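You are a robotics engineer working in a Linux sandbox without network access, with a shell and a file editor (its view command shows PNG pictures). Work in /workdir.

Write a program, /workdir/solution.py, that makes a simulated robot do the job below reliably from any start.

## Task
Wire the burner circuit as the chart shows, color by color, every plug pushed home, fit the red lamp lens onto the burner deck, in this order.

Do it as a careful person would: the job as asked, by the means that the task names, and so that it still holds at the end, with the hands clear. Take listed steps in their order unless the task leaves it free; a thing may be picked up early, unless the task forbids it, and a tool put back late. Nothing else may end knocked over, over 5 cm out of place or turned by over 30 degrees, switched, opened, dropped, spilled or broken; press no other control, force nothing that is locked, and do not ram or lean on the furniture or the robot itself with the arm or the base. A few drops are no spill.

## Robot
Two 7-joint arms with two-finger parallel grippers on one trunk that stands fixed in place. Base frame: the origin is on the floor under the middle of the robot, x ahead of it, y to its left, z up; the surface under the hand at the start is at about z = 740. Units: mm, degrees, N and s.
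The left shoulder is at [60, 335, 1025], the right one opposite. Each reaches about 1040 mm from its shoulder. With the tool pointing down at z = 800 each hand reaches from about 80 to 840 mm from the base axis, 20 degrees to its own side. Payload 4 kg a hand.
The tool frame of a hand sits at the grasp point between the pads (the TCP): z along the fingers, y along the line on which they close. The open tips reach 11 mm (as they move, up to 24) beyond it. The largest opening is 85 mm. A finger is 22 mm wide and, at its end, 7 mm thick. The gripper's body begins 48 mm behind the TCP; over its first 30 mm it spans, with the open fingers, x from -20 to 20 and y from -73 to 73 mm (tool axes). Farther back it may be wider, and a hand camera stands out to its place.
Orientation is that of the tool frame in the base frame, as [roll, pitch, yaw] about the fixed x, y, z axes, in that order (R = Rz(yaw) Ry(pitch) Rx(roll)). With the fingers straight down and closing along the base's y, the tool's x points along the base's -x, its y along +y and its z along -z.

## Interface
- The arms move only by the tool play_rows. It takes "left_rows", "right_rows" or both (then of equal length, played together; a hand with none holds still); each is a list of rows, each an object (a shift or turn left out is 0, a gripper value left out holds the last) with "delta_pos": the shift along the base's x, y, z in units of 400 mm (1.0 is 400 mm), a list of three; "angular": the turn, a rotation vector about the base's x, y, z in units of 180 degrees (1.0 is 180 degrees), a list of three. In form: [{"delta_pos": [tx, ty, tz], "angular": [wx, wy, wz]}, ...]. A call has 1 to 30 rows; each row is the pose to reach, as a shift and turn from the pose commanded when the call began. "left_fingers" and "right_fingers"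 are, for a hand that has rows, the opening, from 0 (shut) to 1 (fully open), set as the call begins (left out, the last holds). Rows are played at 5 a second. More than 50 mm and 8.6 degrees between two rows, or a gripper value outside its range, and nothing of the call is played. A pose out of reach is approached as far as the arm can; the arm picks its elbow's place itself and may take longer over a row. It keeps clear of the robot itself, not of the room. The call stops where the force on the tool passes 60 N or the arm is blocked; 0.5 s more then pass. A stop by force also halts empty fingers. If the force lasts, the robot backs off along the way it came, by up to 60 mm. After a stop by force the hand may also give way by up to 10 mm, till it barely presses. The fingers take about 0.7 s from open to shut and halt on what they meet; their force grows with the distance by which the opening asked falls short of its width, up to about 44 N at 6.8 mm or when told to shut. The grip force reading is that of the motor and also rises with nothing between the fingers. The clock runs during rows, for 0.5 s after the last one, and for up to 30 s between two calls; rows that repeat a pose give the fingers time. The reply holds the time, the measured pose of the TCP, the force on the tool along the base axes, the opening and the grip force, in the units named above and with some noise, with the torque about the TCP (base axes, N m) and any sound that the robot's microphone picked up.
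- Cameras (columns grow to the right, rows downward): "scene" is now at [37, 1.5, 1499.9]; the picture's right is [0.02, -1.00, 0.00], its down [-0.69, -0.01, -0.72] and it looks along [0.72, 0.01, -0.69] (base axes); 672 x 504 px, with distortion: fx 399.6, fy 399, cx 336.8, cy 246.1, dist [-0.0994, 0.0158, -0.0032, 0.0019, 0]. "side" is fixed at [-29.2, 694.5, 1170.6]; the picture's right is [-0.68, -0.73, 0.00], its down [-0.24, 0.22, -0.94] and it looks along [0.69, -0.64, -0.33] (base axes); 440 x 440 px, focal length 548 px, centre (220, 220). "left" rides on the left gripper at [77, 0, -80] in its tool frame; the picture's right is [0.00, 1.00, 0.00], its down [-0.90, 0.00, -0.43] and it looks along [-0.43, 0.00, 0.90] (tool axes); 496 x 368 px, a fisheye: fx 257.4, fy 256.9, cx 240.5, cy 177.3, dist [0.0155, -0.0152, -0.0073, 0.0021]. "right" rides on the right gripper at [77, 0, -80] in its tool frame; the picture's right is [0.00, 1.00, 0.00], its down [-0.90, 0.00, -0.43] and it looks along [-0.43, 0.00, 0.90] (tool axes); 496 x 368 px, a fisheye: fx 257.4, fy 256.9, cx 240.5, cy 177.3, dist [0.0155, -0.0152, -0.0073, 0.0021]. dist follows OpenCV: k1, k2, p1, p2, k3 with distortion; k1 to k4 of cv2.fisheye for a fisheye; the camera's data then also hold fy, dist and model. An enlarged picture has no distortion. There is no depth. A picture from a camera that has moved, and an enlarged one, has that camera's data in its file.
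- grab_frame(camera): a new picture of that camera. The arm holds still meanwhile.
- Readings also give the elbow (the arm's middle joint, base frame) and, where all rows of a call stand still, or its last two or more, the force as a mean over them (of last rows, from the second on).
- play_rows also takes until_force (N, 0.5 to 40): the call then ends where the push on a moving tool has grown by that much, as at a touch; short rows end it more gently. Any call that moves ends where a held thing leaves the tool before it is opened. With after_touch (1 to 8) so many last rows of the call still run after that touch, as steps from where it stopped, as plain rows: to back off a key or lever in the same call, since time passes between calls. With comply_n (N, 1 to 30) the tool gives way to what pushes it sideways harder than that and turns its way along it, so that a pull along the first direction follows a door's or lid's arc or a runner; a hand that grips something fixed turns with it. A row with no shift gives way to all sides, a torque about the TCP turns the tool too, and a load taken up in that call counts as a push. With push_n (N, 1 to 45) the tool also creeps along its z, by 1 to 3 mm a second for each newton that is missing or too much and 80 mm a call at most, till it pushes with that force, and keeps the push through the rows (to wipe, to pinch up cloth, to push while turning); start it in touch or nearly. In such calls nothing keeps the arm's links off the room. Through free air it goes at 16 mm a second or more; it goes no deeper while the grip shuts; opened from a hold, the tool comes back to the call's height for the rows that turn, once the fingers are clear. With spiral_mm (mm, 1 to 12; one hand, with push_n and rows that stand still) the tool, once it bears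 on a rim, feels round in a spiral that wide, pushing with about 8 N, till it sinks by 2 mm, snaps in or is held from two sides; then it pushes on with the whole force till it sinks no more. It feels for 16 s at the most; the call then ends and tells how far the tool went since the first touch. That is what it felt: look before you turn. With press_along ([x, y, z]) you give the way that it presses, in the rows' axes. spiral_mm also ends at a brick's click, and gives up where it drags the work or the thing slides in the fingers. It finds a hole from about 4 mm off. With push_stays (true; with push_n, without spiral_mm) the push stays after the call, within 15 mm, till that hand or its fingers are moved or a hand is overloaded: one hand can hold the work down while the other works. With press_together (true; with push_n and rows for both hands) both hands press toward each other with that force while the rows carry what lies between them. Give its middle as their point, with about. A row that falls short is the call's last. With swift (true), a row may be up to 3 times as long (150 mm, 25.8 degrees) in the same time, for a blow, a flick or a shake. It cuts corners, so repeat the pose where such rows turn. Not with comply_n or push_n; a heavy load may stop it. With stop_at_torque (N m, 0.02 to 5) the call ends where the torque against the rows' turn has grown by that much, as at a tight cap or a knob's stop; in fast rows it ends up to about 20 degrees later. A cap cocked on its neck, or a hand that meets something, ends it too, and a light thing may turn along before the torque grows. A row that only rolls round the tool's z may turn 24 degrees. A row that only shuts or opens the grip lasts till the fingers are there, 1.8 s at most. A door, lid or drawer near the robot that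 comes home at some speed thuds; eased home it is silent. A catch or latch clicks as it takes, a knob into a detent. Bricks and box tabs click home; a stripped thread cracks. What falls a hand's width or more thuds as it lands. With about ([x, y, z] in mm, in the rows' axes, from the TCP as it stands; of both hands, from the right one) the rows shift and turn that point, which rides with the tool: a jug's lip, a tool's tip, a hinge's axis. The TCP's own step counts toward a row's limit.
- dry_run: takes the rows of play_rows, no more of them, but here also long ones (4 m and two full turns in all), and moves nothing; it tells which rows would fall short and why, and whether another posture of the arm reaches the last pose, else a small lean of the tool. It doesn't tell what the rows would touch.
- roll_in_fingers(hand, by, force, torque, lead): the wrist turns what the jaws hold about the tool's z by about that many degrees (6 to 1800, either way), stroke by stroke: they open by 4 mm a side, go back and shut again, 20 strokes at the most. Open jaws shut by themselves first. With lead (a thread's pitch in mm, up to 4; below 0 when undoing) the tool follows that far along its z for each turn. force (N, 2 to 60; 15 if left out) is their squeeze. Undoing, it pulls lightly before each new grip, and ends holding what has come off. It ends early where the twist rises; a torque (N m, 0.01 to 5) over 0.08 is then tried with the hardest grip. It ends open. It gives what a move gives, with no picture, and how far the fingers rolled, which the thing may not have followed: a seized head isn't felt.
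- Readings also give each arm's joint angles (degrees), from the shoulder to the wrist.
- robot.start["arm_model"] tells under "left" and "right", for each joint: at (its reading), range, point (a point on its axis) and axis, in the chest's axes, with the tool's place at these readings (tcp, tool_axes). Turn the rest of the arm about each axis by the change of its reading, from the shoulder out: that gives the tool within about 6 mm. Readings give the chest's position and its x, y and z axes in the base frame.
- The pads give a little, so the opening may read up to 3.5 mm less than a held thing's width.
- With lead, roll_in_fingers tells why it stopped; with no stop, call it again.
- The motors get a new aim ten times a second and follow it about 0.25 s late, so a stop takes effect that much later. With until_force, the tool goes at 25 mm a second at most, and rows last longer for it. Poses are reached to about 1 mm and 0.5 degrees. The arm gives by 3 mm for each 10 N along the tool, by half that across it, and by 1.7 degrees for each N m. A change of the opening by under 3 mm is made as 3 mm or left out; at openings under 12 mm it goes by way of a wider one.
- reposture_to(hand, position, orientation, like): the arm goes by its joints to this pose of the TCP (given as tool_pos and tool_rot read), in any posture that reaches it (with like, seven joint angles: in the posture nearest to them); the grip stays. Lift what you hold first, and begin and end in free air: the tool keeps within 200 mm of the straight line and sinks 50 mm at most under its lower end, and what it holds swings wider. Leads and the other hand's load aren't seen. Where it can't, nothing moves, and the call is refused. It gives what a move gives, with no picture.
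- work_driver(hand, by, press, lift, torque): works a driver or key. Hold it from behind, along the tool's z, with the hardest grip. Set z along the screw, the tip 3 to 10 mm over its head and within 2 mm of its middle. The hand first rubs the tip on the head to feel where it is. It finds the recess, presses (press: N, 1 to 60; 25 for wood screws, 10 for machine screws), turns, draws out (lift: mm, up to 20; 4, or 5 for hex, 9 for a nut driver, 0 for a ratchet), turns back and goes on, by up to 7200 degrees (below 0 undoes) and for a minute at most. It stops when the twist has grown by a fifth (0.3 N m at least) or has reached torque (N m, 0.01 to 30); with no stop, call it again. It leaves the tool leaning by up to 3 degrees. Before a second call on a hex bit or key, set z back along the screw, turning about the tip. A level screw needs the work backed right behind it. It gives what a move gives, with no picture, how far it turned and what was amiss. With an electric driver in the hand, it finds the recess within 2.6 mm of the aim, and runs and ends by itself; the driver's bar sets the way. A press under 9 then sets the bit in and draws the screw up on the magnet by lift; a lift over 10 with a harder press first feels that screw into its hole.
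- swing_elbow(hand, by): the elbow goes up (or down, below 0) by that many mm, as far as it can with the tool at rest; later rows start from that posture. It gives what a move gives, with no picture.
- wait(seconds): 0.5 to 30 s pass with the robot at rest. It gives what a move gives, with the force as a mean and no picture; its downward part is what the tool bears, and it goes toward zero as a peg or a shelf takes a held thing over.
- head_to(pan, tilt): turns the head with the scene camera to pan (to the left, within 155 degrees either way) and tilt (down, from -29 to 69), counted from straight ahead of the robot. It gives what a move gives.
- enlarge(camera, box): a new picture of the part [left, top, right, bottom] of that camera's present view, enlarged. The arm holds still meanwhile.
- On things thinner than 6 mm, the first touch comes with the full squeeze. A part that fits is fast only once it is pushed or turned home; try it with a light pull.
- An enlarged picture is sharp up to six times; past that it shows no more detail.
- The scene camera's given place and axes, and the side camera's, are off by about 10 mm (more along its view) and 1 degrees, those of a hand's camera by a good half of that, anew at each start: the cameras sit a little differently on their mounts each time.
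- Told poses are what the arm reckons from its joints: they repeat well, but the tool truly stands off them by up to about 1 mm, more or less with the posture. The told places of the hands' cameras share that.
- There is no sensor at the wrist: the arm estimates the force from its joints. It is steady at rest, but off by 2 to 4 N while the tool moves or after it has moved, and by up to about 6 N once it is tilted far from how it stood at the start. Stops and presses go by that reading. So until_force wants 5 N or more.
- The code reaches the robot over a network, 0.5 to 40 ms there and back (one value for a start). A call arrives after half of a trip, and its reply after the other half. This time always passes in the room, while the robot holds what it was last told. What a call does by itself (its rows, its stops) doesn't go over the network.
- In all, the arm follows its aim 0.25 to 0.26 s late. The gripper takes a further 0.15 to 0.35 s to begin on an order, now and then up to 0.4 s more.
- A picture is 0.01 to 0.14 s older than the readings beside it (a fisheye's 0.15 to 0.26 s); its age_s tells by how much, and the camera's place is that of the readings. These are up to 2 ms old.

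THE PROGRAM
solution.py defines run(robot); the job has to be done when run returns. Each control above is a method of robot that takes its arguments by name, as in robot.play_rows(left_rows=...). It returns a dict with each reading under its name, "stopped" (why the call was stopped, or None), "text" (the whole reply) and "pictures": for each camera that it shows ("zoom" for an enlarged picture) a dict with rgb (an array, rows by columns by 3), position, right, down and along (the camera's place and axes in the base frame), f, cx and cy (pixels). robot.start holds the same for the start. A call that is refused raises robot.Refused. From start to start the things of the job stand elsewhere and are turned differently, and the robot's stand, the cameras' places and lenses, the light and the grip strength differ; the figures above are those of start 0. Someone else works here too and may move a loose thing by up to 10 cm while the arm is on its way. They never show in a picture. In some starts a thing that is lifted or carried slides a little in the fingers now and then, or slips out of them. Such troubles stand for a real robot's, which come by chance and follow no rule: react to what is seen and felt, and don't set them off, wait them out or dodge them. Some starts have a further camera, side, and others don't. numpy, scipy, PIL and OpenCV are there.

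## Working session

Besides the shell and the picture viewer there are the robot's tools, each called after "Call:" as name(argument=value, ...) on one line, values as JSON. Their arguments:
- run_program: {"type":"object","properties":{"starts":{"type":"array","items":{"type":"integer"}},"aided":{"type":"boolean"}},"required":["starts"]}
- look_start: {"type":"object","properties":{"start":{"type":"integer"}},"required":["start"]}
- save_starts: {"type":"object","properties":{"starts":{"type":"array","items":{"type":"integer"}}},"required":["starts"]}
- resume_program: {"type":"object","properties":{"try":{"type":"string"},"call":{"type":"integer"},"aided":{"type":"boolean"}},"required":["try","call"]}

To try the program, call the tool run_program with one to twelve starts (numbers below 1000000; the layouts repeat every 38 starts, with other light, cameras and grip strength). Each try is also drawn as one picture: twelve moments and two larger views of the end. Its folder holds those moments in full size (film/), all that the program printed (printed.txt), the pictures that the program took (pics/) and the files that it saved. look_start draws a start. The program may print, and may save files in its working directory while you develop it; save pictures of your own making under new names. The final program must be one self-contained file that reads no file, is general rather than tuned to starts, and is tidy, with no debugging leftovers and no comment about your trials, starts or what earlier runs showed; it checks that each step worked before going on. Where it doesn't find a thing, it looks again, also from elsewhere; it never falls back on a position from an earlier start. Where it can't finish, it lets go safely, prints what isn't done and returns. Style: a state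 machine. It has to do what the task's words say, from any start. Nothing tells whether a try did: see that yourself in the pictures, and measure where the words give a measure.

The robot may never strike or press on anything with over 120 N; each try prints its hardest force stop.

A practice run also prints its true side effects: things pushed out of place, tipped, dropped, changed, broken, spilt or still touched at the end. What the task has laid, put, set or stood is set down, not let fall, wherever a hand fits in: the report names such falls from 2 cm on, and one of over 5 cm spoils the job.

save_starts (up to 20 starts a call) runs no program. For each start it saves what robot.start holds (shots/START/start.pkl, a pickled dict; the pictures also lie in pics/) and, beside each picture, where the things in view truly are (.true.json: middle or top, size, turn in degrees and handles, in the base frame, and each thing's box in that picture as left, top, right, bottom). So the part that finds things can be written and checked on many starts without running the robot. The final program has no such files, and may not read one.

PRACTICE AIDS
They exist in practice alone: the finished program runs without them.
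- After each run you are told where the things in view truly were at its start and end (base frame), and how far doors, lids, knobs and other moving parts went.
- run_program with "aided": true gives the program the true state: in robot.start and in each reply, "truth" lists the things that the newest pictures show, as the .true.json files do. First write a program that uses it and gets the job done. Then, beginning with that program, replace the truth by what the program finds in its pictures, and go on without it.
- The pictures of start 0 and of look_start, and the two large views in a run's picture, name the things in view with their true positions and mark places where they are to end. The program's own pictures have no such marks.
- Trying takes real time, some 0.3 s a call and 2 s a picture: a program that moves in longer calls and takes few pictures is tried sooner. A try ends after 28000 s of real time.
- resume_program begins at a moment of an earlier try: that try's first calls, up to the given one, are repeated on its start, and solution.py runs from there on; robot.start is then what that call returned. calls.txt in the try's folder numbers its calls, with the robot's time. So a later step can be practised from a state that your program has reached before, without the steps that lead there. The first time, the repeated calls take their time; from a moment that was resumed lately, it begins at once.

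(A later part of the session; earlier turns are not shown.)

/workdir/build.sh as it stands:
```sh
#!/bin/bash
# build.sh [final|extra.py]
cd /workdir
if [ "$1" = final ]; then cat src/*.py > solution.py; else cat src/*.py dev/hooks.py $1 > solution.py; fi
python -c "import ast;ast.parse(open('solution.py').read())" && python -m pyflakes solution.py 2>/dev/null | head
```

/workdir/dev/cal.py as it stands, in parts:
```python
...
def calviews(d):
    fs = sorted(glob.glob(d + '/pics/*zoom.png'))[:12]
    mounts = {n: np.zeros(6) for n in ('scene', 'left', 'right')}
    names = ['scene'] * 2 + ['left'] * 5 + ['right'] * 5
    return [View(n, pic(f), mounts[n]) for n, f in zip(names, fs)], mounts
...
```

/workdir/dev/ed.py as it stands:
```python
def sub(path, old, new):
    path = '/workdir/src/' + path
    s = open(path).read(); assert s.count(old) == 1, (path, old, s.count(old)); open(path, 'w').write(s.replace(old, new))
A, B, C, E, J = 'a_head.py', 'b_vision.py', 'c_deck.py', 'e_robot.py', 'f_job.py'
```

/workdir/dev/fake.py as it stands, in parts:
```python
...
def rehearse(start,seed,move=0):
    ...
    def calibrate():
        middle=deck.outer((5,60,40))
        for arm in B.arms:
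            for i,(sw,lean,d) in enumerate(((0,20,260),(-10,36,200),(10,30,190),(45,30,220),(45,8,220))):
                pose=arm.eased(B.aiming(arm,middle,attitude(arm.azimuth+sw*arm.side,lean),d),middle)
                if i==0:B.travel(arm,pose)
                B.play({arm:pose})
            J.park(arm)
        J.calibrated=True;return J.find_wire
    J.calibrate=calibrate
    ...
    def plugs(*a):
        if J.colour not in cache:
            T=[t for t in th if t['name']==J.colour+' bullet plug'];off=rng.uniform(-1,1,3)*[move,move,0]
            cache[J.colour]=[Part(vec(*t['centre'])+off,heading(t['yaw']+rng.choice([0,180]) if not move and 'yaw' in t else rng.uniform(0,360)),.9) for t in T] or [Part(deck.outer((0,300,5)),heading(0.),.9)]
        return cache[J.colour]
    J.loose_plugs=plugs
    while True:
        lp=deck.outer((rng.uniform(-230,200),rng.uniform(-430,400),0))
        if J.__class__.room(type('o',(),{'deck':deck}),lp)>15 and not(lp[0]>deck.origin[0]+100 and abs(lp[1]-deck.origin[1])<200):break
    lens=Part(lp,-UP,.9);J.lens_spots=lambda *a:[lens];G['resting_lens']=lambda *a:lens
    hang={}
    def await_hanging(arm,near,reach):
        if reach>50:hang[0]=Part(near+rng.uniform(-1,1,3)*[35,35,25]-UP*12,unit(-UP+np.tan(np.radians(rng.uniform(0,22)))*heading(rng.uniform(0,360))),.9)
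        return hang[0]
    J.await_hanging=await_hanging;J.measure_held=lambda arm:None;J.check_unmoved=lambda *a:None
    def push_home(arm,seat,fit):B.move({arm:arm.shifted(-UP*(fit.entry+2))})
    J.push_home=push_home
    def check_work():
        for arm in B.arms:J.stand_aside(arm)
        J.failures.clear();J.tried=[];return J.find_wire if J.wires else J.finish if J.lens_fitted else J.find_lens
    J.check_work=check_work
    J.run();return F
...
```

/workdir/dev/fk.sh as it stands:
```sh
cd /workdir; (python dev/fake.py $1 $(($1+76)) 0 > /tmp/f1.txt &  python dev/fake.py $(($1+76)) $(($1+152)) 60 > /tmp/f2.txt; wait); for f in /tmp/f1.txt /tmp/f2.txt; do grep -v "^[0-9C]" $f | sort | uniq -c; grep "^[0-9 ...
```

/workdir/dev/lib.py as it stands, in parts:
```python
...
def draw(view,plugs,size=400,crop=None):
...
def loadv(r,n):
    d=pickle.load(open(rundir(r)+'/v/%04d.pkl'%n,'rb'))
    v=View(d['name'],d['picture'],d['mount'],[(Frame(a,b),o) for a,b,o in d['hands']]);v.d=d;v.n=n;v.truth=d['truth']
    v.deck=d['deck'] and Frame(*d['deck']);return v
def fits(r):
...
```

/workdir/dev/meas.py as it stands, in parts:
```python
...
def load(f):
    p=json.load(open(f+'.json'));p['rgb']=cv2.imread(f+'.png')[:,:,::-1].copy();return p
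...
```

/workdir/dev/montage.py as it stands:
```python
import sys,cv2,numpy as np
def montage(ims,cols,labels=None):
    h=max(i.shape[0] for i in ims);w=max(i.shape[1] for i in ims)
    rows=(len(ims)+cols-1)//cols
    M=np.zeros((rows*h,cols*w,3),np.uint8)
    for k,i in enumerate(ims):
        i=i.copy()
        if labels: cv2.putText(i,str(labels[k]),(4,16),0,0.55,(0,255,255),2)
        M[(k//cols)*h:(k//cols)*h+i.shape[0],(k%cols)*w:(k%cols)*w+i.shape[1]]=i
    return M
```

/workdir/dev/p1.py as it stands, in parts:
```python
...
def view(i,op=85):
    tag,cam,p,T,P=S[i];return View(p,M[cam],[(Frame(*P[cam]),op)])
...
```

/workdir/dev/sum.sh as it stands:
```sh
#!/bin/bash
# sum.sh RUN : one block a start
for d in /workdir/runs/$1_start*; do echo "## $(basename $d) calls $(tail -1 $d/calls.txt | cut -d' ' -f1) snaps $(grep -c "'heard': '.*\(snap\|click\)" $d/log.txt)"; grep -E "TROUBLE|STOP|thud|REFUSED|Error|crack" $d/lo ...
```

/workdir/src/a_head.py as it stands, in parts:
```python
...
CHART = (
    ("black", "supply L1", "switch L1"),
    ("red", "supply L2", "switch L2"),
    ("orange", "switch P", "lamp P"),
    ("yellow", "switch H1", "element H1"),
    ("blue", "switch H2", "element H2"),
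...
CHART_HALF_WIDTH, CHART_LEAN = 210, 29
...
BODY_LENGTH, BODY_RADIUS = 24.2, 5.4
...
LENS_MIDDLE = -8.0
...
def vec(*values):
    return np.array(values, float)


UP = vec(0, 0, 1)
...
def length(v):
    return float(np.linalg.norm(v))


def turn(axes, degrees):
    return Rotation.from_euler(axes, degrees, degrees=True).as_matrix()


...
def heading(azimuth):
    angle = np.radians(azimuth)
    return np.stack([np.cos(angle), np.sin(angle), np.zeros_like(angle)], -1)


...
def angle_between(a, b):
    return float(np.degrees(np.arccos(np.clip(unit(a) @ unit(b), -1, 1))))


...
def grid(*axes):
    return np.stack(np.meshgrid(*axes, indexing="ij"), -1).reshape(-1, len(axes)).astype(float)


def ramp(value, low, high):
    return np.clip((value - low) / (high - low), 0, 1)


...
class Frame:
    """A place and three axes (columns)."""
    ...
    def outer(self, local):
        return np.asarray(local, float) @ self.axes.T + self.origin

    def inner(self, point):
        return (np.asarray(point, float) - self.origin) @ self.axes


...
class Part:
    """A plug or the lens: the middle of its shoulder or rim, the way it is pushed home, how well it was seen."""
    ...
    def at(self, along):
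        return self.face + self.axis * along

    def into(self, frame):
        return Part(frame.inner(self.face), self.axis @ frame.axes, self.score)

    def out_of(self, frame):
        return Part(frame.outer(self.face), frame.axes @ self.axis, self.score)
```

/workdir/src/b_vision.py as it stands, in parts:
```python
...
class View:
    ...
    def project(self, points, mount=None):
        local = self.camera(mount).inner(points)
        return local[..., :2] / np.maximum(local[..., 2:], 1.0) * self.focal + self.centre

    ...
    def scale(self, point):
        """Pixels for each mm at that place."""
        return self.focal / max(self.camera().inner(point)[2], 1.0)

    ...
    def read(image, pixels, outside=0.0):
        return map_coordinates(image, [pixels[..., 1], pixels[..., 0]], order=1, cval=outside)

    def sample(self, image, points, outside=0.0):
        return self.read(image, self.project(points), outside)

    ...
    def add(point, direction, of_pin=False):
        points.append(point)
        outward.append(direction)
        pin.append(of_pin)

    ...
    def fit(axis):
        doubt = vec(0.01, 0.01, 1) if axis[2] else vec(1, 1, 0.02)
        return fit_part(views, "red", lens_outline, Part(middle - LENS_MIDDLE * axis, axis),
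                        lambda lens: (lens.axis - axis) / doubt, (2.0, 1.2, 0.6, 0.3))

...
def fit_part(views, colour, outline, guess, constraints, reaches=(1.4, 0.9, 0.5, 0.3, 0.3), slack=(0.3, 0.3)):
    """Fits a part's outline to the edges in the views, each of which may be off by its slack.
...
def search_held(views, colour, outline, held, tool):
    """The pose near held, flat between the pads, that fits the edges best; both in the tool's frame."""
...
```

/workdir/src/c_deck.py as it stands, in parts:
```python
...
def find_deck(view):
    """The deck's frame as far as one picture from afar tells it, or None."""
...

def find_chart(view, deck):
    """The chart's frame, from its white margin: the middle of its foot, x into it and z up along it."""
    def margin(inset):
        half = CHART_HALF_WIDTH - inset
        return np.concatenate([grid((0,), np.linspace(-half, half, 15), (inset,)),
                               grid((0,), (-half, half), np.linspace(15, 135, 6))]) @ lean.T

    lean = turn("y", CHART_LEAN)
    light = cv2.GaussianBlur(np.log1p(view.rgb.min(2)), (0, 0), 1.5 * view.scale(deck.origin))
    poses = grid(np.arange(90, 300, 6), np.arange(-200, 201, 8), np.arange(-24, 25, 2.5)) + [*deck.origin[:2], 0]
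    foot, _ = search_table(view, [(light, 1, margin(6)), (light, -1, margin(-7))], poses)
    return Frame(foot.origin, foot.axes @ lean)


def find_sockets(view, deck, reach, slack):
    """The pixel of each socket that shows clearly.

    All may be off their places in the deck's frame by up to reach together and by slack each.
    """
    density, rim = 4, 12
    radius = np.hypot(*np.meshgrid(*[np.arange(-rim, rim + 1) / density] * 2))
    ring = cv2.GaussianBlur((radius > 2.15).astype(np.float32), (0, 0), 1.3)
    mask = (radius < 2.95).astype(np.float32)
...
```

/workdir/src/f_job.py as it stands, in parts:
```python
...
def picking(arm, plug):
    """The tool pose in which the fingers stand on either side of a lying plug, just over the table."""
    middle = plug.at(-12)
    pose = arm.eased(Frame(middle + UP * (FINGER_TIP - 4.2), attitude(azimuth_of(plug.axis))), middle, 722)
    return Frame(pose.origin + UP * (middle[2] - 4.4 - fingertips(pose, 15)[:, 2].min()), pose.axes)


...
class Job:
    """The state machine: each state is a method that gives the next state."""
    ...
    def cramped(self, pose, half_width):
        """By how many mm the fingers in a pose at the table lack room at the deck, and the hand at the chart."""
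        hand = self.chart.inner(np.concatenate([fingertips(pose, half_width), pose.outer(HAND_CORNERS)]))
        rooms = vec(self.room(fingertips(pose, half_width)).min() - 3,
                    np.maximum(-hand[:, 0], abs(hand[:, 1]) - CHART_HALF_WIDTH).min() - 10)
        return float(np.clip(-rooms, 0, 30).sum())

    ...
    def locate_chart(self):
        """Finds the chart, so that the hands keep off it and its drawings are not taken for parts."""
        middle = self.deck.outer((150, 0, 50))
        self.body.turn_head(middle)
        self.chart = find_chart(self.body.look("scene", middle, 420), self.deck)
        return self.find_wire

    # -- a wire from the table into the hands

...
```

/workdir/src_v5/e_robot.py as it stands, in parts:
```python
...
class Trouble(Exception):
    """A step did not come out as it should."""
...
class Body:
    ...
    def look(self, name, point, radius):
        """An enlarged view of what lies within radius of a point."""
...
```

```bash
cd /workdir && cat > dev/cramp.py <<'EOF'
exec(open('/workdir/dev/cal.py').read().split("if __name__")[0])
import pickle
seen = set()
for d in sorted(glob.glob('/workdir/runs/0[23]*_start*'), reverse=True):
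    n = int(d.split('start')[1]) % 38
    if n in seen: continue
    try: views, mounts = calviews(d); rough = find_deck(views[0])
    except Exception: continue
    if rough is None: continue
    seen.add(n); c = find_chart(views[0], rough)
    th = []
    for cam in ('scene', 'left', 'right', 'side'):
        try: th += [t for t in json.load(open(f'/workdir/shots/{n}/pics/000_{cam}.true.json'))['things'] if all(length(vec(*t['centre']) - u['centre']) > 1 for u in th)]
        except FileNotFoundError: pass
    D = [t for t in th if t['name'] == 'burner deck'][0]['centre']
    class R: start = pickle.load(open(f'/workdir/shots/{n}/start.pkl', 'rb'))
    J = Job(R); J.deck = Frame(vec(D[0], D[1], 740), np.eye(3)); J.chart = Frame(c.origin - rough.origin + J.deck.origin, c.axes)
    s = ''
    for colour, *_ in CHART:
        W = [t for t in th if t['name'] == colour + ' wire']; out = []
        for t in th:
            if t['name'] == colour + ' bullet plug' and W:
                ax = heading(t['yaw'] + 90.); ctr = vec(*t['centre']); ax = ax * np.sign(ax @ (ctr - W[0]['centre']))
                p = Part(ctr + 9 * ax, ax); arm = J.body.left if ctr[1] > D[1] else J.body.right
                pose = picking(arm, p)
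                out.append((round(J.cramped(pose, 24)), round(angle_between(pose.axes[:, 2], -UP))))
        if out and (min(out)[0] > 0 or min(out)[1] > 5 or len(out) < 2): s += f' {colour}{out}'
    if s: print(n, J.deck.inner(J.chart.origin).round()[:2], s)
print(len(seen))
EOF
python dev/cramp.py; sed -i 's/J.calibrated=True;return J.find_wire/J.chart=Frame(deck.outer((200,0,0)),turn("y",29));return J.find_wire/; s/G\[.fit_part.\]=lambda v,c,o,g,\*a:g/G["fit_part"]=lambda v,c,o,g,*a:g/' dev/fake.py; bash dev/fk.sh 0
```

```text
17 [226.  38.]  black[(11, 2), (0, 10)] yellow[(5, 0), (0, 6)]
7 [110. 196.]  black[(24, 0), (30, 0)]
10 [228. -66.]  black[(14, 0), (0, 7)]
26 [ 208. -126.]  black[(0, 7), (0, 14)]
37
     76 not done: the red lens on the lamp
      1 the left arm fell short of its goal
   1140 the lens lies badly in the fingers
      8 the right arm fell short of its goal
Counter({'play': 464, 'repo': 73, 'swing': 58}) 998.3187471648985
14 ('lift_wire', 'right', 'singular') (67, [428, -281, 1100], [-24, 5, -34, 93, 3, 76, 3])
11 ('lift_wire', 'left', 'singular') (69, [370, 350, 1100], [-65, 2, -63, 95, 2, 83, 29])
5 ('grasp_wire/straddle', 'right', 'short') (61, [744, -235, 791], [-11, 86, -95, 43, 92, 94, 175])
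5 ('find_wire/scan/park/rise', 'right', 'short') (61, [742, -248, 838], [-11, 82, -94, 42, 88, 97, 175])
1 ('grasp_wire/straddle', 'left', 'short') (49, [587, 176, 786], [-19, 88, -96, 82, 88, 97, 175])
1 ('find_wire/scan/park/rise', 'left', 'short') (49, [588, 203, 937], [-14, 81, -115, 74, 87, 117, 175])
1 ('lift_lens/take_lens', 'left', 'singular') (65, [432, -2, 771], [61, 41, 18, 119, 39, 0, -69])
     76 not done: the red lens on the lamp
      3 the left arm fell short of its goal
   1140 the lens lies badly in the fingers
Counter({'play': 464, 'swing': 73, 'repo': 72}) 998.9754142276081
13 ('lift_wire', 'right', 'singular') (149, [428, -274, 1100], [-24, 0, -33, 97, 1, 70, -0])
12 ('lift_wire', 'left', 'singular') (145, [370, 378, 1100], [-38, 1, -29, 96, 1, 83, 91])
2 ('grasp_wire/straddle', 'left', 'short') (135, [550, 210, 778], [-25, 88, -96, 93, 87, 96, 175])
2 ('find_wire/scan/park/rise', 'left', 'short') (135, [547, 232, 960], [-20, 77, -116, 82, 79, 117, 175])
1 ('lift_lens/take_lens', 'left', 'singular') (128, [396, 3, 771], [70, 40, 21, 122, 56, 5, -102])
```

```bash
cd /workdir && python - <<'EOF'
exec(open('/workdir/dev/ed.py').read())
sub(C, '''    foot, _ = search_table(view, [(light, 1, margin(6)), (light, -1, margin(-7))], poses)
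''', '''    foot, _ = search_table(view, [(light, np.sign(inset), margin(inset)) for inset in (-22, -7, 6, 30)], poses)
''')
sub(C, '''                               grid((0,), (-half, half), np.linspace(15, 135, 6))]) @ lean.T
''', '''                               grid((0,), (-half, half), np.linspace(30, 150, 6))]) @ lean.T
''')
sub(C, '''"""The chart's frame, from its white margin: the middle of its foot, x into it and z up along it."""''',
       '''"""The chart's frame, from how it stands out white: the middle of its foot, x into it and z up along it."""''')
s = open('/workdir/dev/fake.py').read()
s = s.replace("        return cache[J.colour]\n", "        return [Part(p.face,p.axis,.9) for p in sorted(cache[J.colour],key=lambda p:length(p.at(-12)-a[1]))]\n")
s = s.replace("J.measure_held=lambda arm:None", "J.measure_held=lambda arm:setattr(arm.held,'score',1)")
open('/workdir/dev/fake.py', 'w').write(s)
EOF
cat > dev/chart.py <<'EOF'
exec(open('/workdir/dev/cal.py').read().split("if __name__")[0])
_st = search_table
def search_table(view, probes, poses):
    r = _st(view, probes, poses)
    if len(probes) == 4:
        far = poses[(abs(poses[:, 0] - r[0].origin[0]) > 45) | (abs(poses[:, 1] - r[0].origin[1]) > 100)]
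        G.append((r[1], _st(view, probes, far)[1]))
    return r
for d in sorted(glob.glob('/workdir/runs/03[45]_start*') + glob.glob('/workdir/runs/029_start*'))[int(sys.argv[1])::2]:
    G = []; views, mounts = calviews(d); rough = find_deck(views[0]); c = find_chart(views[0], rough)
    print(d[-14:], rough.inner(c.origin).round()[:2], np.round(G, 2))
EOF
(python dev/chart.py 0 > /tmp/c0.txt & python dev/chart.py 1 > /tmp/c1.txt; wait); paste /tmp/c0.txt /tmp/c1.txt; bash dev/fk.sh 0
```

```text
ns/029_start18 [166.  78.] [[1.09 0.68]]	ns/029_start20 [210. -11.] [[1.15 0.88]]
ns/029_start22 [208. 106.] [[1.13 0.82]]	ns/029_start24 [224. -62.] [[1.11 0.66]]
ns/029_start26 [ 206. -126.] [[1.07 0.81]]	ns/029_start28 [235.  93.] [[1.11 0.65]]
ns/029_start33 [202. -27.] [[1.07 0.69]]	ns/029_start34 [170. -88.] [[1.12 0.69]]
ns/034_start48 [227. -65.] [[1.24 0.86]]	ns/034_start49 [  82. -208.] [[1.08 0.95]]
ns/034_start50 [140.  16.] [[1.12 0.8 ]]	ns/034_start51 [220.  70.] [[1.14 0.82]]
ns/034_start53 [ 183. -125.] [[1.01 0.91]]	ns/034_start54 [214. -36.] [[1.1  0.78]]
ns/034_start60 [210. 110.] [[1.3  0.69]]	ns/034_start62 [215. -59.] [[1.16 0.98]]
035_start10001 [109. 207.] [[1.3  0.97]]	/035_start1005 [225.  37.] [[1.25 0.88]]
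/035_start2033 [230. -36.] [[1.15 0.89]]	/035_start3063 [210. 145.] [[1.01 0.69]]
/035_start4019 [160. 136.] [[1.2  0.85]]	/035_start5010 [173.  68.] [[1.07 0.81]]
/035_start6003 [200.  -1.] [[0.96 0.87]]	/035_start7000 [ 160. -122.] [[1.02 1.14]]
/035_start8015 [160. 140.] [[1.19 0.85]]	/035_start9042 [  87. -209.] [[1.45 0.94]]
Counter({'play': 261, 'repo': 32, 'swing': 30}) 998.3187471648985
13 ('lift_wire', 'right', 'singular') (67, [428, -281, 1100], [-24, 5, -34, 93, 3, 76, 3])
10 ('lift_wire', 'left', 'singular') (69, [370, 350, 1100], [-65, 2, -63, 95, 2, 83, 29])
1 ('lift_lens/take_lens', 'left', 'singular') (65, [432, -2, 771], [61, 41, 18, 119, 39, 0, -69])
Counter({'play': 261, 'swing': 32, 'repo': 31}) 998.9754142276081
15 ('lift_wire', 'right', 'singular') (149, [428, -274, 1100], [-24, 0, -33, 97, 1, 70, -0])
13 ('lift_wire', 'left', 'singular') (145, [370, 378, 1100], [-38, 1, -29, 96, 1, 83, 91])
1 ('lift_lens/take_lens', 'left', 'singular') (128, [396, 3, 771], [70, 40, 21, 122, 56, 5, -102])
```

```bash
cd /workdir && python - <<'EOF'
s = open('/workdir/src/c_deck.py').read()
a, b = s.index('def find_chart('), s.index('def find_sockets(')
s = s[:a] + '''def find_chart(view, deck):
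    """The chart's frame, from how it stands out white: the middle of its foot, x into it and z up along it."""
    def rim(inset):
        half = CHART_HALF_WIDTH - inset
        return np.concatenate([grid((0,), np.linspace(-half, half, 15), (inset,)),
                               grid((0,), (-half, half), np.linspace(30, 150, 6))]) @ lean.T

    lean = turn("y", CHART_LEAN)
    light = cv2.GaussianBlur(view.rgb.min(2), (0, 0), 1.5 * view.scale(deck.origin))
    behind = deck.outer(grid(np.arange(110, 300, 6), np.arange(-300, 301, 6), (0,)))
    table, white = np.percentile(view.sample(light, behind), (25, 90))
    paper = ramp((light - table) / (white - table), 0.2, 0.7)
    poses = grid(np.arange(90, 300, 6), np.arange(-200, 201, 8), np.arange(-24, 25, 2.5)) + [*deck.origin[:2], 0]
    foot, _ = search_table(view, [(paper, np.sign(inset), rim(inset)) for inset in (-22, -7, 6, 70)], poses)
    return Frame(foot.origin, foot.axes @ lean)


''' + s[b:]
open('/workdir/src/c_deck.py', 'w').write(s)
EOF
sed -i "s#glob.glob('/workdir/runs/029_start\*')#glob.glob('/workdir/runs/02[3-9]_start*')+glob.glob('/workdir/runs/033_start*')#" dev/chart.py
(python dev/chart.py 0 > /tmp/c0.txt & python dev/chart.py 1 > /tmp/c1.txt; wait); paste /tmp/c0.txt /tmp/c1.txt
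```

```text
ns/023_start14 [143. -62.] [[1.95 1.21]]	ns/023_start21 [176.  32.] [[1.99 1.13]]
uns/023_start7 [162. -12.] [[1.98 1.2 ]]	uns/023_start9 [226. -92.] [[1.99 1.28]]
	ns/025_start18 [168.  78.] [[1.97 1.08]]
	ns/025_start36 [186.  18.] [[1.99 1.13]]Traceback (most recent call last):
  File "/workdir/dev/chart.py", line 10, in <module>
    G = []; views, mounts = calviews(d); rough = find_deck(views[0]); c = find_chart(views[0], rough)
                                                           ~~~~~^^^
IndexError: list index out of range
Traceback (most recent call last):
  File "/workdir/dev/chart.py", line 10, in <module>
    G = []; views, mounts = calviews(d); rough = find_deck(views[0]); c = find_chart(views[0], rough)
                                                           ~~~~~^^^
IndexError: list index out of range
```

```bash
cd /workdir && sed -i "s#    G = \[\]; views, mounts = calviews(d); rough#    G = []; views, mounts = calviews(d)\n    if len(views) < 12: continue\n    rough#" dev/chart.py
(python dev/chart.py 0 > /tmp/c0.txt & python dev/chart.py 1 > /tmp/c1.txt; wait); cat /tmp/c0.txt /tmp/c1.txt | sed 's/.*start//' | awk '{printf "%s | ", $0; if (NR%3==0) print ""}'
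```

```text
14 [143. -62.] [[1.95 1.21]] | 7 [162. -12.] [[1.98 1.2 ]] | 31 [168.  92.] [[2.   1.24]] | 
7 [164. -10.] [[1.99 1.18]] | 9 [228. -92.] [[1.98 1.23]] | 20 [212. -13.] [[1.99 1.23]] | 
24 [228. -80.] [[1.76 1.25]] | 28 [235.  93.] [[1.93 1.3 ]] | 34 [174. -89.] [[1.92 1.13]] | 
27 [180.  13.] [[1.99 1.17]] | 35 [162. 142.] [[1.92 1.17]] | 49 [148. -96.] [[1.78 1.29]] | 
51 [220.  72.] [[2.   1.15]] | 54 [216. -36.] [[1.95 1.14]] | 62 [215. -57.] [[1.93 1.12]] | 
1005 [227.  37.] [[1.99 1.26]] | 3063 [206. 125.] [[1.78 1.18]] | 5010 [173.  70.] [[1.99 1.18]] | 
7000 [ 160. -124.] [[1.74 0.93]] | 9042 [180.   8.] [[1.74 1.36]] | 21 [176.  32.] [[1.99 1.13]] | 
9 [226. -92.] [[1.99 1.28]] | 18 [168.  78.] [[1.97 1.08]] | 36 [186.  18.] [[1.99 1.13]] | 
31 [168.  92.] [[1.76 1.22]] | 18 [168.  78.] [[1.93 1.07]] | 22 [206. 104.] [[1.96 1.23]] | 
26 [ 210. -126.] [[1.86 1.05]] | 33 [204. -27.] [[1.91 1.09]] | 25 [159.  76.] [[1.99 1.1 ]] | 
30 [196. -22.] [[1.95 1.17]] | 48 [231. -65.] [[1.99 1.32]] | 50 [146.  14.] [[1.81 1.15]] | 
53 [ 185. -125.] [[1.67 1.16]] | 60 [212. 110.] [[2.   1.27]] | 10001 [166.  -8.] [[1.76 1.16]] | 
2033 [234. -36.] [[1.92 1.14]] | 4019 [158. 134.] [[1.99 1.22]] | 6003 [202.  -3.] [[1.73 1.22]] | 
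8015 [162. 140.] [[1.91 1.22]] | 
```

```bash
cd /workdir && python - <<'EOF'
exec(open('/workdir/dev/ed.py').read())
sub(C, '''    foot, _ = search_table(view, [(paper, np.sign(inset), rim(inset)) for inset in (-22, -7, 6, 70)], poses)
    return Frame(foot.origin, foot.axes @ lean)
''', '''    foot, score = search_table(view, [(paper, np.sign(inset), rim(inset)) for inset in (-22, -7, 6, 70)], poses)
    return Frame(foot.origin, foot.axes @ lean) if score > 1.2 else None
''')
sub(C, '''"""The chart's frame, from how it stands out white: the middle of its foot, x into it and z up along it."""''',
       '''"""The frame of the white chart, at the middle of its foot, with x into it and z up along it; or None."""''')
sub(J, '''        self.chart = find_chart(self.body.look("scene", middle, 420), self.deck)
''', '''        self.chart = find_chart(self.body.look("scene", middle, 420), self.deck)
        if self.chart is None:
            raise Trouble("the chart is not to be seen")
''')
EOF
./build.sh; awk 'length>120{print FILENAME": "FNR": "length}' src/*.py
```

```text
(no output)
```

Call:
run_program(starts=[1005,2033,64,66], aided=true)

```text
start 1005: the program ran to its end; ended at 830 s after 596 calls; force stops 0; side effects: none; picture: runs/036_start1005/film.png
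truly, at the start (base frame, mm): black wire middle [816.0, 212.0, 743.0]; black bullet plug middle [760.0, 139.0, 745.0], turned 151.0 degrees; black bullet plug middle [801.0, 122.0, 745.0], turned -18.0 degrees; red wire middle [675.0, 355.0, 743.0]; red bullet plug middle [642.0, 270.0, 745.0], turned 169.0 degrees; red bullet plug middle [686.0, 264.0, 745.0], turned 2.0 degrees; orange wire middle [455.0, 279.0, 743.0]; orange bullet plug middle [461.0, 188.0, 745.0], turned 25.0 degrees; orange bullet plug middle [503.0, 201.0, 745.0], turned 21.0 degrees; yellow wire middle [798.0, -281.0, 743.0]; yellow bullet plug middle [751.0, -202.0, 745.0], turned 18.0 degrees; yellow bullet plug middle [793.0, -189.0, 745.0], turned 21.0 degrees; blue wire middle [579.0, -361.0, 743.0]; blue bullet plug middle [609.0, -274.0, 745.0], turned 131.0 degrees; blue bullet plug middle [646.0, -299.0, 745.0], turned -22.0 degrees; burner deck middle [648.0, -5.0, 764.0], turned -90.0 degrees
truly, at the end (base frame, mm): black wire middle [701.0, 129.0, 826.0]; black bullet plug middle [648.0, 81.0, 791.0], turned 157.0 degrees; black bullet plug middle [674.0, 145.0, 787.0], turned -153.0 degrees; red wire middle [666.0, 94.0, 819.0]; red bullet plug middle [628.0, 145.0, 787.0], turned -166.0 degrees; red bullet plug middle [614.0, 81.0, 791.0], turned 109.0 degrees; orange wire middle [701.0, 63.0, 799.0]; orange bullet plug middle [648.0, 53.0, 791.0], turned -120.0 degrees; orange bullet plug middle [707.0, 27.0, 787.0], turned 111.0 degrees; yellow wire middle [703.0, 5.0, 841.0]; yellow bullet plug middle [648.0, 25.0, 791.0], turned 44.0 degrees; yellow bullet plug middle [669.0, -33.0, 787.0], turned 1.0 degrees; blue wire middle [666.0, 8.0, 848.0]; blue bullet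 plug middle [614.0, 25.0, 791.0], turned 40.0 degrees; blue bullet plug middle [635.0, -33.0, 787.0], turned 13.0 degrees; burner deck middle [648.0, -5.0, 764.0], turned -90.0 degrees

start 2033: the program ran to its end; ended at 861 s after 616 calls; force stops 0; side effects: none; picture: runs/036_start2033/film.png
truly, at the start (base frame, mm): black wire middle [671.0, 376.0, 743.0]; black bullet plug middle [640.0, 290.0, 745.0], turned 168.0 degrees; black bullet plug middle [684.0, 285.0, 745.0], turned -1.0 degrees; red wire middle [575.0, 395.0, 743.0]; red bullet plug middle [563.0, 305.0, 745.0], turned -177.0 degrees; red bullet plug middle [606.0, 309.0, 745.0], turned 16.0 degrees; orange wire middle [448.0, 361.0, 743.0]; orange bullet plug middle [393.0, 288.0, 745.0], turned -17.0 degrees; orange bullet plug middle [433.0, 271.0, 745.0], turned -21.0 degrees; yellow wire middle [705.0, -264.0, 743.0]; yellow bullet plug middle [694.0, -173.0, 745.0], turned -4.0 degrees; yellow bullet plug middle [738.0, -178.0, 745.0], turned -4.0 degrees; blue wire middle [578.0, -351.0, 743.0]; blue bullet plug middle [561.0, -261.0, 745.0], turned 160.0 degrees; blue bullet plug middle [605.0, -264.0, 745.0], turned 8.0 degrees; burner deck middle [598.0, 45.0, 764.0], turned -90.0 degrees
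truly, at the end (base frame, mm): black wire middle [644.0, 152.0, 802.0]; black bullet plug middle [624.0, 195.0, 787.0], turned -172.0 degrees; black bullet plug middle [598.0, 131.0, 791.0], turned 110.0 degrees; red wire middle [610.0, 157.0, 817.0]; red bullet plug middle [578.0, 195.0, 787.0], turned -164.0 degrees; red bullet plug middle [564.0, 131.0, 791.0], turned 107.0 degrees; orange wire middle [656.0, 120.0, 800.0]; orange bullet plug middle [598.0, 103.0, 791.0], turned -120.0 degrees; orange bullet plug middle [657.0, 77.0, 787.0], turned 108.0 degrees; yellow wire middle [649.0, 54.0, 812.0]; yellow bullet plug middle [619.0, 17.0, 787.0], turned 1.0 degrees; yellow bullet plug middle [598.0, 75.0, 791.0], turned 108.0 degrees; blue wire middle [616.0, 62.0, 827.0]; blue bullet plug middle [585.0, 17.0, 787.0], turned -5.0 degrees; blue bullet plug middle [564.0, 75.0, 791.0], turned 107.0 degrees; burner deck middle [598.0, 45.0, 764.0], turned -90.0 degrees
the orange plug has moved in the fingers

start 64: the program ran to its end; ended at 828 s after 598 calls; force stops 0; side effects: none; picture: runs/036_start64/film.png
truly, at the start (base frame, mm): black wire middle [788.0, 242.0, 743.0]; black bullet plug middle [799.0, 151.0, 745.0], turned -165.0 degrees; black bullet plug middle [840.0, 167.0, 745.0], turned 26.0 degrees; red wire middle [585.0, 342.0, 743.0]; red bullet plug middle [604.0, 253.0, 745.0], turned -158.0 degrees; red bullet plug middle [643.0, 273.0, 745.0], turned 36.0 degrees; orange wire middle [513.0, 219.0, 743.0]; orange bullet plug middle [444.0, 159.0, 745.0], turned -28.0 degrees; orange bullet plug middle [481.0, 134.0, 745.0], turned -32.0 degrees; yellow wire middle [706.0, -329.0, 743.0]; yellow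 bullet plug middle [714.0, -238.0, 745.0], turned -16.0 degrees; yellow bullet plug middle [756.0, -252.0, 745.0], turned -15.0 degrees; blue wire middle [632.0, -348.0, 743.0]; blue bullet plug middle [609.0, -259.0, 745.0], turned 165.0 degrees; blue bullet plug middle [653.0, -259.0, 745.0], turned 12.0 degrees; burner deck middle [648.0, -5.0, 764.0], turned -90.0 degrees
truly, at the end (base frame, mm): black wire middle [695.0, 102.0, 801.0]; black bullet plug middle [674.0, 145.0, 787.0], turned -170.0 degrees; black bullet plug middle [648.0, 81.0, 791.0], turned 108.0 degrees; red wire middle [660.0, 109.0, 814.0]; red bullet plug middle [628.0, 145.0, 787.0], turned -164.0 degrees; red bullet plug middle [614.0, 81.0, 791.0], turned 108.0 degrees; orange wire middle [695.0, 83.0, 835.0]; orange bullet plug middle [707.0, 27.0, 787.0], turned -175.0 degrees; orange bullet plug middle [648.0, 53.0, 791.0], turned -143.0 degrees; yellow wire middle [698.0, 4.0, 813.0]; yellow bullet plug middle [669.0, -33.0, 787.0], turned 12.0 degrees; yellow bullet plug middle [648.0, 25.0, 791.0], turned 107.0 degrees; blue wire middle [667.0, 4.0, 828.0]; blue bullet plug middle [635.0, -33.0, 787.0], turned -6.0 degrees; blue bullet plug middle [614.0, 25.0, 791.0], turned 104.0 degrees; burner deck middle [648.0, -5.0, 764.0], turned -90.0 degrees

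start 66: the program ran to its end; ended at 919 s after 652 calls; force stops 0; side effects: none; picture: runs/036_start66/film.png
truly, at the start (base frame, mm): black wire middle [785.0, 321.0, 743.0]; black bullet plug middle [721.0, 255.0, 745.0], turned 144.0 degrees; black bullet plug middle [759.0, 233.0, 745.0], turned -25.0 degrees; red wire middle [614.0, 441.0, 743.0]; red bullet plug middle [586.0, 354.0, 745.0], turned 172.0 degrees; red bullet plug middle [630.0, 351.0, 745.0], turned 6.0 degrees; orange wire middle [549.0, 374.0, 743.0]; orange bullet plug middle [495.0, 301.0, 745.0], turned -16.0 degrees; orange bullet plug middle [535.0, 284.0, 745.0], turned -20.0 degrees; yellow wire middle [822.0, -246.0, 743.0]; yellow bullet plug middle [759.0, -180.0, 745.0], turned 33.0 degrees; yellow bullet plug middle [797.0, -158.0, 745.0], turned 33.0 degrees; blue wire middle [518.0, -262.0, 743.0]; blue bullet plug middle [463.0, -189.0, 745.0], turned -173.0 degrees; blue bullet plug middle [504.0, -172.0, 745.0], turned 34.0 degrees; burner deck middle [598.0, 45.0, 764.0], turned -90.0 degrees
truly, at the end (base frame, mm): black wire middle [640.0, 156.0, 798.0]; black bullet plug middle [624.0, 195.0, 787.0], turned -177.0 degrees; black bullet plug middle [598.0, 131.0, 791.0], turned 113.0 degrees; red wire middle [577.0, 181.0, 872.0]; red bullet plug middle [564.0, 131.0, 791.0], turned 179.0 degrees; red bullet plug middle [578.0, 195.0, 787.0], turned -177.0 degrees; orange wire middle [646.0, 134.0, 828.0]; orange bullet plug middle [657.0, 77.0, 787.0], turned 180.0 degrees; orange bullet plug middle [598.0, 103.0, 791.0], turned -138.0 degrees; yellow wire middle [647.0, 52.0, 808.0]; yellow bullet plug middle [619.0, 17.0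, 787.0], turned 1.0 degrees; yellow bullet plug middle [598.0, 75.0, 791.0], turned 99.0 degrees; blue wire middle [617.0, 53.0, 825.0]; blue bullet plug middle [585.0, 17.0, 787.0], turned -6.0 degrees; blue bullet plug middle [564.0, 75.0, 791.0], turned 104.0 degrees; burner deck middle [598.0, 45.0, 764.0], turned -90.0 degrees
the lens has moved in the fingers
the lens has moved in the fingers
the lens has moved in the fingers
the lens has moved in the fingers
```

```bash
cd /workdir && bash dev/sum.sh 036; awk '/== fit_lens/{f=1} f' runs/036_start66/log.txt | grep -E "fit_part|TROUBLE|push_n|==" | cut -c1-170; echo; grep -B12 -A8 TROUBLE runs/036_start2033/log.txt | cut -c1-170; cat dev/sv.py
```

```text
## 036_start1005 calls 596 snaps 11
## 036_start2033 calls 616 snaps 11
335:!! TROUBLE insert_plug the orange plug has moved in the fingers
## 036_start64 calls 598 snaps 11
## 036_start66 calls 651 snaps 11
369:  #359 REFUSED reposture_to was refused: it found no way there; nothing moved
591:!! TROUBLE fit_lens the lens has moved in the fingers
607:!! TROUBLE fit_lens the lens has moved in the fingers
623:!! TROUBLE fit_lens the lens has moved in the fingers
639:!! TROUBLE fit_lens the lens has moved in the fingers
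== fit_lens  after #562
   > fit_part 0.3s [566, 567] [631.4 112.9 944.7] tilt 0.2 az 53 s0.89
   > fit_part 0.1s [577] [652.4 113.5 797.8] tilt 0.1 az 327 s0.57
!! TROUBLE fit_lens the lens has moved in the fingers
== recover  after #577
== fit_lens  after #577
   > fit_part 0.2s [580, 581] [632.6 114.3 945. ] tilt 0.1 az 295 s1.00
   > fit_part 0.1s [591] [653.1 113.9 798.1] tilt 0.1 az 128 s0.49
!! TROUBLE fit_lens the lens has moved in the fingers
== recover  after #591
== fit_lens  after #591
   > fit_part 0.2s [594, 595] [632.3 114.4 945.2] tilt 0.2 az 325 s1.00
   > fit_part 0.1s [605] [652.6 114.3 797.7] tilt 0.1 az 281 s0.42
!! TROUBLE fit_lens the lens has moved in the fingers
== recover  after #605
== fit_lens  after #605
   > fit_part 0.3s [608, 609] [632.6 114.1 945.2] tilt 0.1 az 317 s0.83
   > fit_part 0.1s [619] [652.5 113.9 798.5] tilt 0.1 az 112 s0.47
!! TROUBLE fit_lens the lens has moved in the fingers
== recover  after #619
== fit_lens  after #619
   > fit_part 0.3s [622, 623] [632.4 114.2 945.2] tilt 0.0 az 276 s0.89
   > fit_part 0.1s [633] [652.6 113.9 798.2] tilt 0.2 az 180 s0.47
  #634 884s play R[647.  114.2 809.1] F[-0. -0.  7.] w16.0 sw59 REL[0.9 0.4 1.6] {'push_n': 7}  
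  #635 886s play R[646.8 114.1 808.9] F[-0. -0. 18.] w16.0 sw58 REL[1.  0.5 1.5] {'push_n': 18}  
  #636 888s play R[647.  113.6 804.3] F[-1. -1. 28.] w15.6 sw58 REL[ 1.6  0.1 -3. ] {'push_n': 28} {'heard': 'snap'} 
  #637 891s play R[647.3 113.8 804.5] F[2. 1. 2.] w15.6 sw58 REL[ 1.1 -0.  -3. ] {'push_n': 2}  
== check_work  after #640
== finish  after #648

  #314 441s play L[583.1 100.3 811.6] F[-1. -1. 17.] w10.8 sw69 REL[ 0.2 -0.4 -0.3] {'push_n': 18} {'heard': 'snap'} 
  #315 444s play L[583.7 100.6 811.8] F[-1. -0.  3.] w10.8 sw69 REL[ 0.2 -0.  -0.4] {'push_n': 2}  
  #316 445s play L[583.7 100.5 810.8] F[-1. -1.  0.] w20.3 sw69 REL[-0.1 -0.2 -1.5]   
  #317 447s play L[500.3  85.8 847.5] F[ 0. -0.  0.] w20.3 sw65   
  #318 449s swin L[500.4  85.5 847.1] F[ 0. -1. -0.] w20.3 sw45 q[ 13  54 -58 120 102  79  40]   
  #319 450s play L[500.2  85.6 959.4] F[-0.  0. -1.] w20.3 sw42   
  #320 453s play L[467.6 325.8 969.5] F[-1. -0.  0.] w20.3 sw99   
== insert_plug orange after #320
  #321 454s play L[467.5 325.7 969.2] F[-1. -1.  0.] w20.3 sw99   
  #322 456s play R[618.9  71.  928.4] F[ 0.  0. -1.] w10.1 sw78   
  #323 458s play R[648.8  70.8 838.1] F[-2. -1.  0.] w10.1 sw78 REL[ 0.1  0.4 28.1]   
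   > fit_part 0.1s [324] [657.   78.1 815.5] tilt 0.8 az 305 s0.32 err[1.  1.1 1.5] truetilt 1
!! TROUBLE insert_plug the orange plug has moved in the fingers
== recover orange after #324
== measure_plugs orange after #324
  #325 460s play L[467.4 325.4 940.7] F[-0.  0.  1.] w20.3 sw98 R[648.5  70.1 942.6] F[1. 0. 0.] w10.1 sw79   
  #326 463s play L[574.9 115.3 941. ] F[-1.  0.  1.] w20.3 sw82 R[574.5   5.7 942.2] F[ 3.  0. -0.] w10.1 sw77   
   > fit_part 0.4s [327, 328] [582.4  12.6 918.7] tilt 0.9 az 222 s0.90 err[0.4 0.6 0.7] truetilt 1
== insert_plug orange after #328
  #329 464s play L[575.1 115.5 959.7] F[-1.  0. -1.] w20.3 sw82   
  #330 466s swin L[574.9 115.  959.4] F[-1.  0. -0.] w20.3 sw108 q[ -24   83 -118  108   99   89  137]   
# sv.py run size n n n ...   (n may be a-b)
exec(open('/workdir/dev/lib.py').read())
r=sys.argv[1];size=int(sys.argv[2]);F=fits(r);have=sorted(int(f[-8:-4]) for f in glob.glob(rundir(r)+'/v/*.pkl'))
ns=[]
for a in sys.argv[3:]:
    ns+=[n for n in have if int(a.split('-')[0])<=n<=int(a.split('-')[-1])]
ims=[draw(loadv(r,n),F.get(n,[]),size) for n in ns]
cv2.imwrite('/workdir/view/a.png',montage(ims,min(len(ims),max(1,1600//size)),['%d %s'%(n,loadv(r,n).name[0]) for n in ns]))
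```

```bash
cd /workdir && cat > dev/unm.py <<'EOF'
exec(open('/workdir/dev/lib.py').read())
ims=[];lab=[]
for r,ns in (('036_start66',(577,591,605,633)),('036_start2033',(324,)),('034_start49',(573,))):
    F=fits(r)
    for n in ns:
        v=loadv(r,n); p=F[n][0]; tool=v.hands[0 if v.name=='left' else 1][0]
        o=lens_outline if p.lens else plug_outline
        now=search_held([v],v.d['colour'],o,p.into(tool),tool).out_of(tool); now.lens=p.lens
        ims+=[draw(v,[p],320,22 if p.lens else 34),draw(v,[now],320,22 if p.lens else 34)]; lab+=[f'{n} same',f'{n} search']
        print(n,now.face-p.face,angle_between(now.axis,p.axis))
cv2.imwrite('/workdir/view/a.png',montage(ims,4,lab))
EOF
python dev/unm.py
```

```text
577 [ -2.02  -0.47 -13.29] 23.099931469800637
591 [ -2.2   -0.49 -13.75] 22.94989576037264
605 [ -1.72  -0.4  -12.5 ] 26.099936530530528
633 [ -0.88  -0.2  -10.26] 25.049940122246383
324 [ 0.35  0.29 -1.73] 0.0
573 [-0.8  -0.13 -8.02] 21.89989461286809
```

View /workdir/view/a.png

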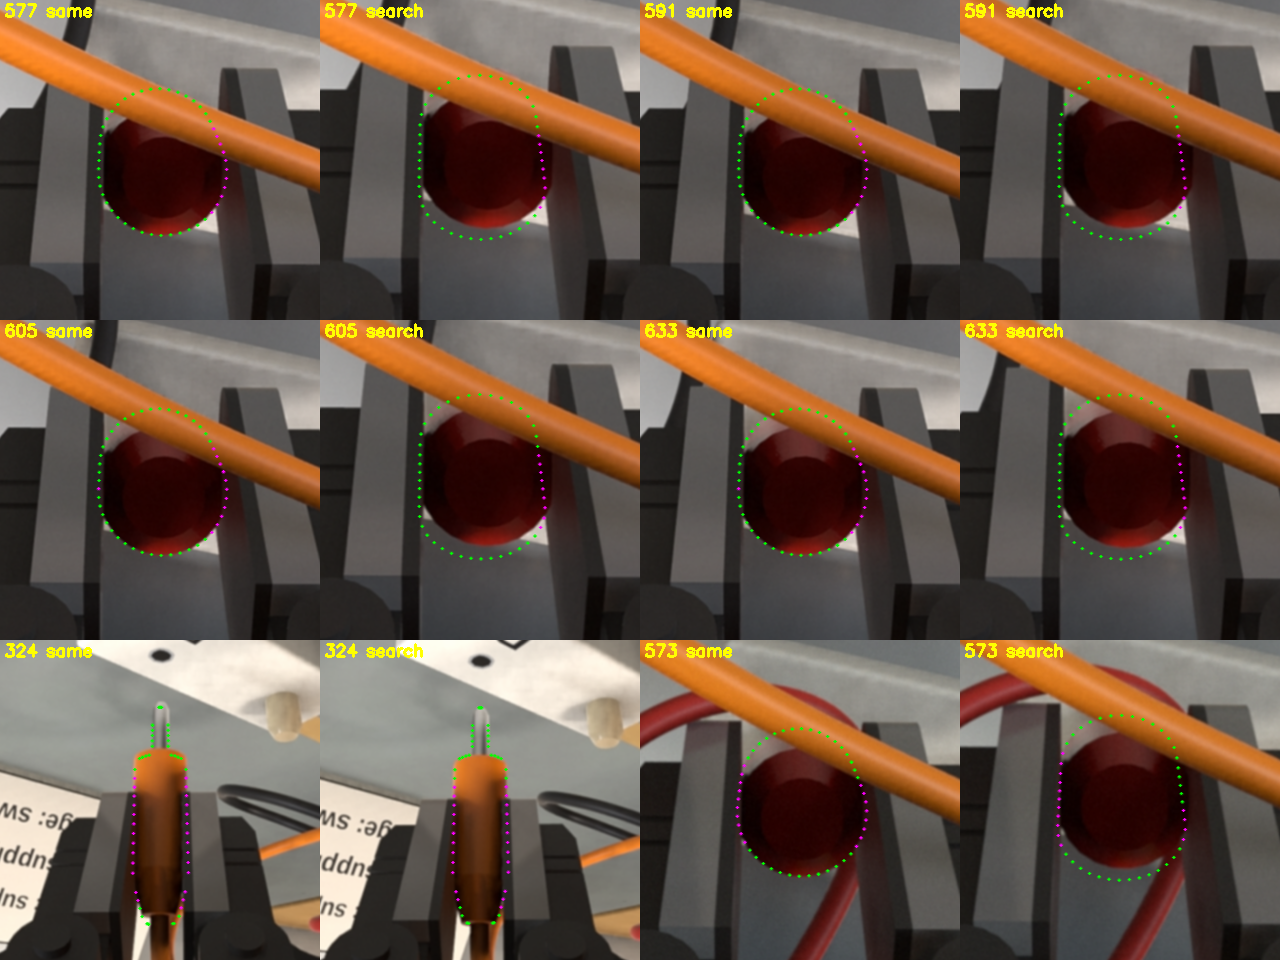

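```bash
cd /workdir && cat > dev/unm2.py <<'EOF'
exec(open('/workdir/dev/lib.py').read())
import re,os
rng=np.random.default_rng(0)
def fit_held(v,colour,o,tool,known,doubt=0.2):
    def constraints(fit):
        local = fit.into(tool)
        return np.concatenate([(local.face - known.face) / vec(doubt, 0.6, doubt),(local.axis - known.axis) / vec(doubt / 30, 0.02, doubt / 30)])
    return fit_part([v],colour,o,known.out_of(tool),constraints,np.geomspace(0.6,0.3,5),(0.1,0.8)).into(tool)
out=[]
for d in sorted(glob.glob('/workdir/runs/03[46]_start*')+glob.glob('/workdir/runs/029_start*'))[int(sys.argv[1])::2]:
    r=os.path.basename(d);F=fits(r)
    for l in open(d+'/log.txt'):
        m=re.search(r'fit_part \S+ \[(\d+)\] .* s([\d.]+)',l)
        if not m: continue
        n=int(m[1]); v=loadv(r,n)
        if v.d['state'] not in('fit_lens','insert_plug'): continue
        p=F[n][0]
        if not p.lens and float(m[2])>=0.65 and rng.random()>0.15: continue
        tool=v.hands[0 if v.name=='left' else 1][0]; o=lens_outline if p.lens else plug_outline; c=v.d['colour']; h=p.into(tool)
        res=[]
        for k in (0,1):
            a=rng.uniform(0,6.28)
            g=Part(h.face+k*2.5*vec(np.cos(a),0,np.sin(a)),turn('y',k*rng.uniform(-4,4))@h.axis)
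            same=fit_held(v,c,o,tool,g); s=search_held([v],c,o,g,tool); now=fit_held(v,c,o,tool,s)
            marks=(LENS_MIDDLE,) if p.lens else (0,-BODY_LENGTH)
            def dist(a,b):
                A,B=(tool.outer([q.at(t) for t in marks]) for q in (a,b)); return abs(v.project(A)-v.project(B)).max()/v.scale(A[0])
            res+=[same.score,now.score,dist(g,s),dist(g,h)]
        out.append((r,n,bool(p.lens),res))
pickle.dump(out,open(f'/tmp/u{sys.argv[1]}.pkl','wb'))
EOF
(timeout 550 python dev/unm2.py 0 & timeout 550 python dev/unm2.py 1; wait); python - <<'EOF'
import pickle,numpy as np
np.set_printoptions(precision=2,suppress=True)
o=pickle.load(open('/tmp/u0.pkl','rb'))+pickle.load(open('/tmp/u1.pkl','rb'))
for lens in (False,True):
    a=np.array([x[3] for x in o if x[2]==lens]); print('lens' if lens else 'plug',len(a))
    for name,b in (('still',a[:,:4]),('moved',a[a[:,7]>1.5,4:])):
        old=(b[:,0]<.65)&(b[:,2]>1.3)
        print(' ',name,len(b),'old',old.sum(),[(m,int((old&((b[:,1]>b[:,0]+m)|(b[:,0]<.2))).sum())) for m in (0,.05,.1,.15)])
for x in o:
    if x[3][0]<.65 and x[3][2]>1.3: print(x[:3],np.array(x[3]))
EOF
```

```text
plug 25
  still 25 old 1 [(0, 1), (0.05, 1), (0.1, 1), (0.15, 1)]
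  moved 16 old 15 [(0, 15), (0.05, 15), (0.1, 15), (0.15, 15)]
lens 34
  still 34 old 8 [(0, 1), (0.05, 1), (0.1, 1), (0.15, 1)]
  moved 21 old 13 [(0, 12), (0.05, 11), (0.1, 10), (0.15, 10)]
('036_start1005', 578, True) [0.62 0.49 1.52 0.   0.5  0.65 3.96 2.6 ]
('029_start24', 610, True) [0.07 0.88 5.46 0.   0.07 0.79 6.8  1.44]
('034_start49', 573, True) [0.57 0.06 1.58 0.   0.03 0.12 3.78 2.09]
('036_start2033', 324, False) [0.32 0.85 1.76 0.   0.58 0.79 0.81 1.45]
('036_start66', 577, True) [0.57 0.28 1.67 0.   0.31 0.31 0.57 2.29]
('036_start66', 591, True) [0.51 0.28 1.71 0.   0.23 0.28 3.91 2.22]
('036_start66', 605, True) [0.41 0.31 1.88 0.   0.47 0.31 2.22 0.33]
('036_start66', 619, True) [0.47 0.34 1.63 0.   0.2  0.08 2.87 1.36]
('036_start66', 633, True) [0.47 0.28 1.51 0.   0.5  0.25 1.6  0.11]
```

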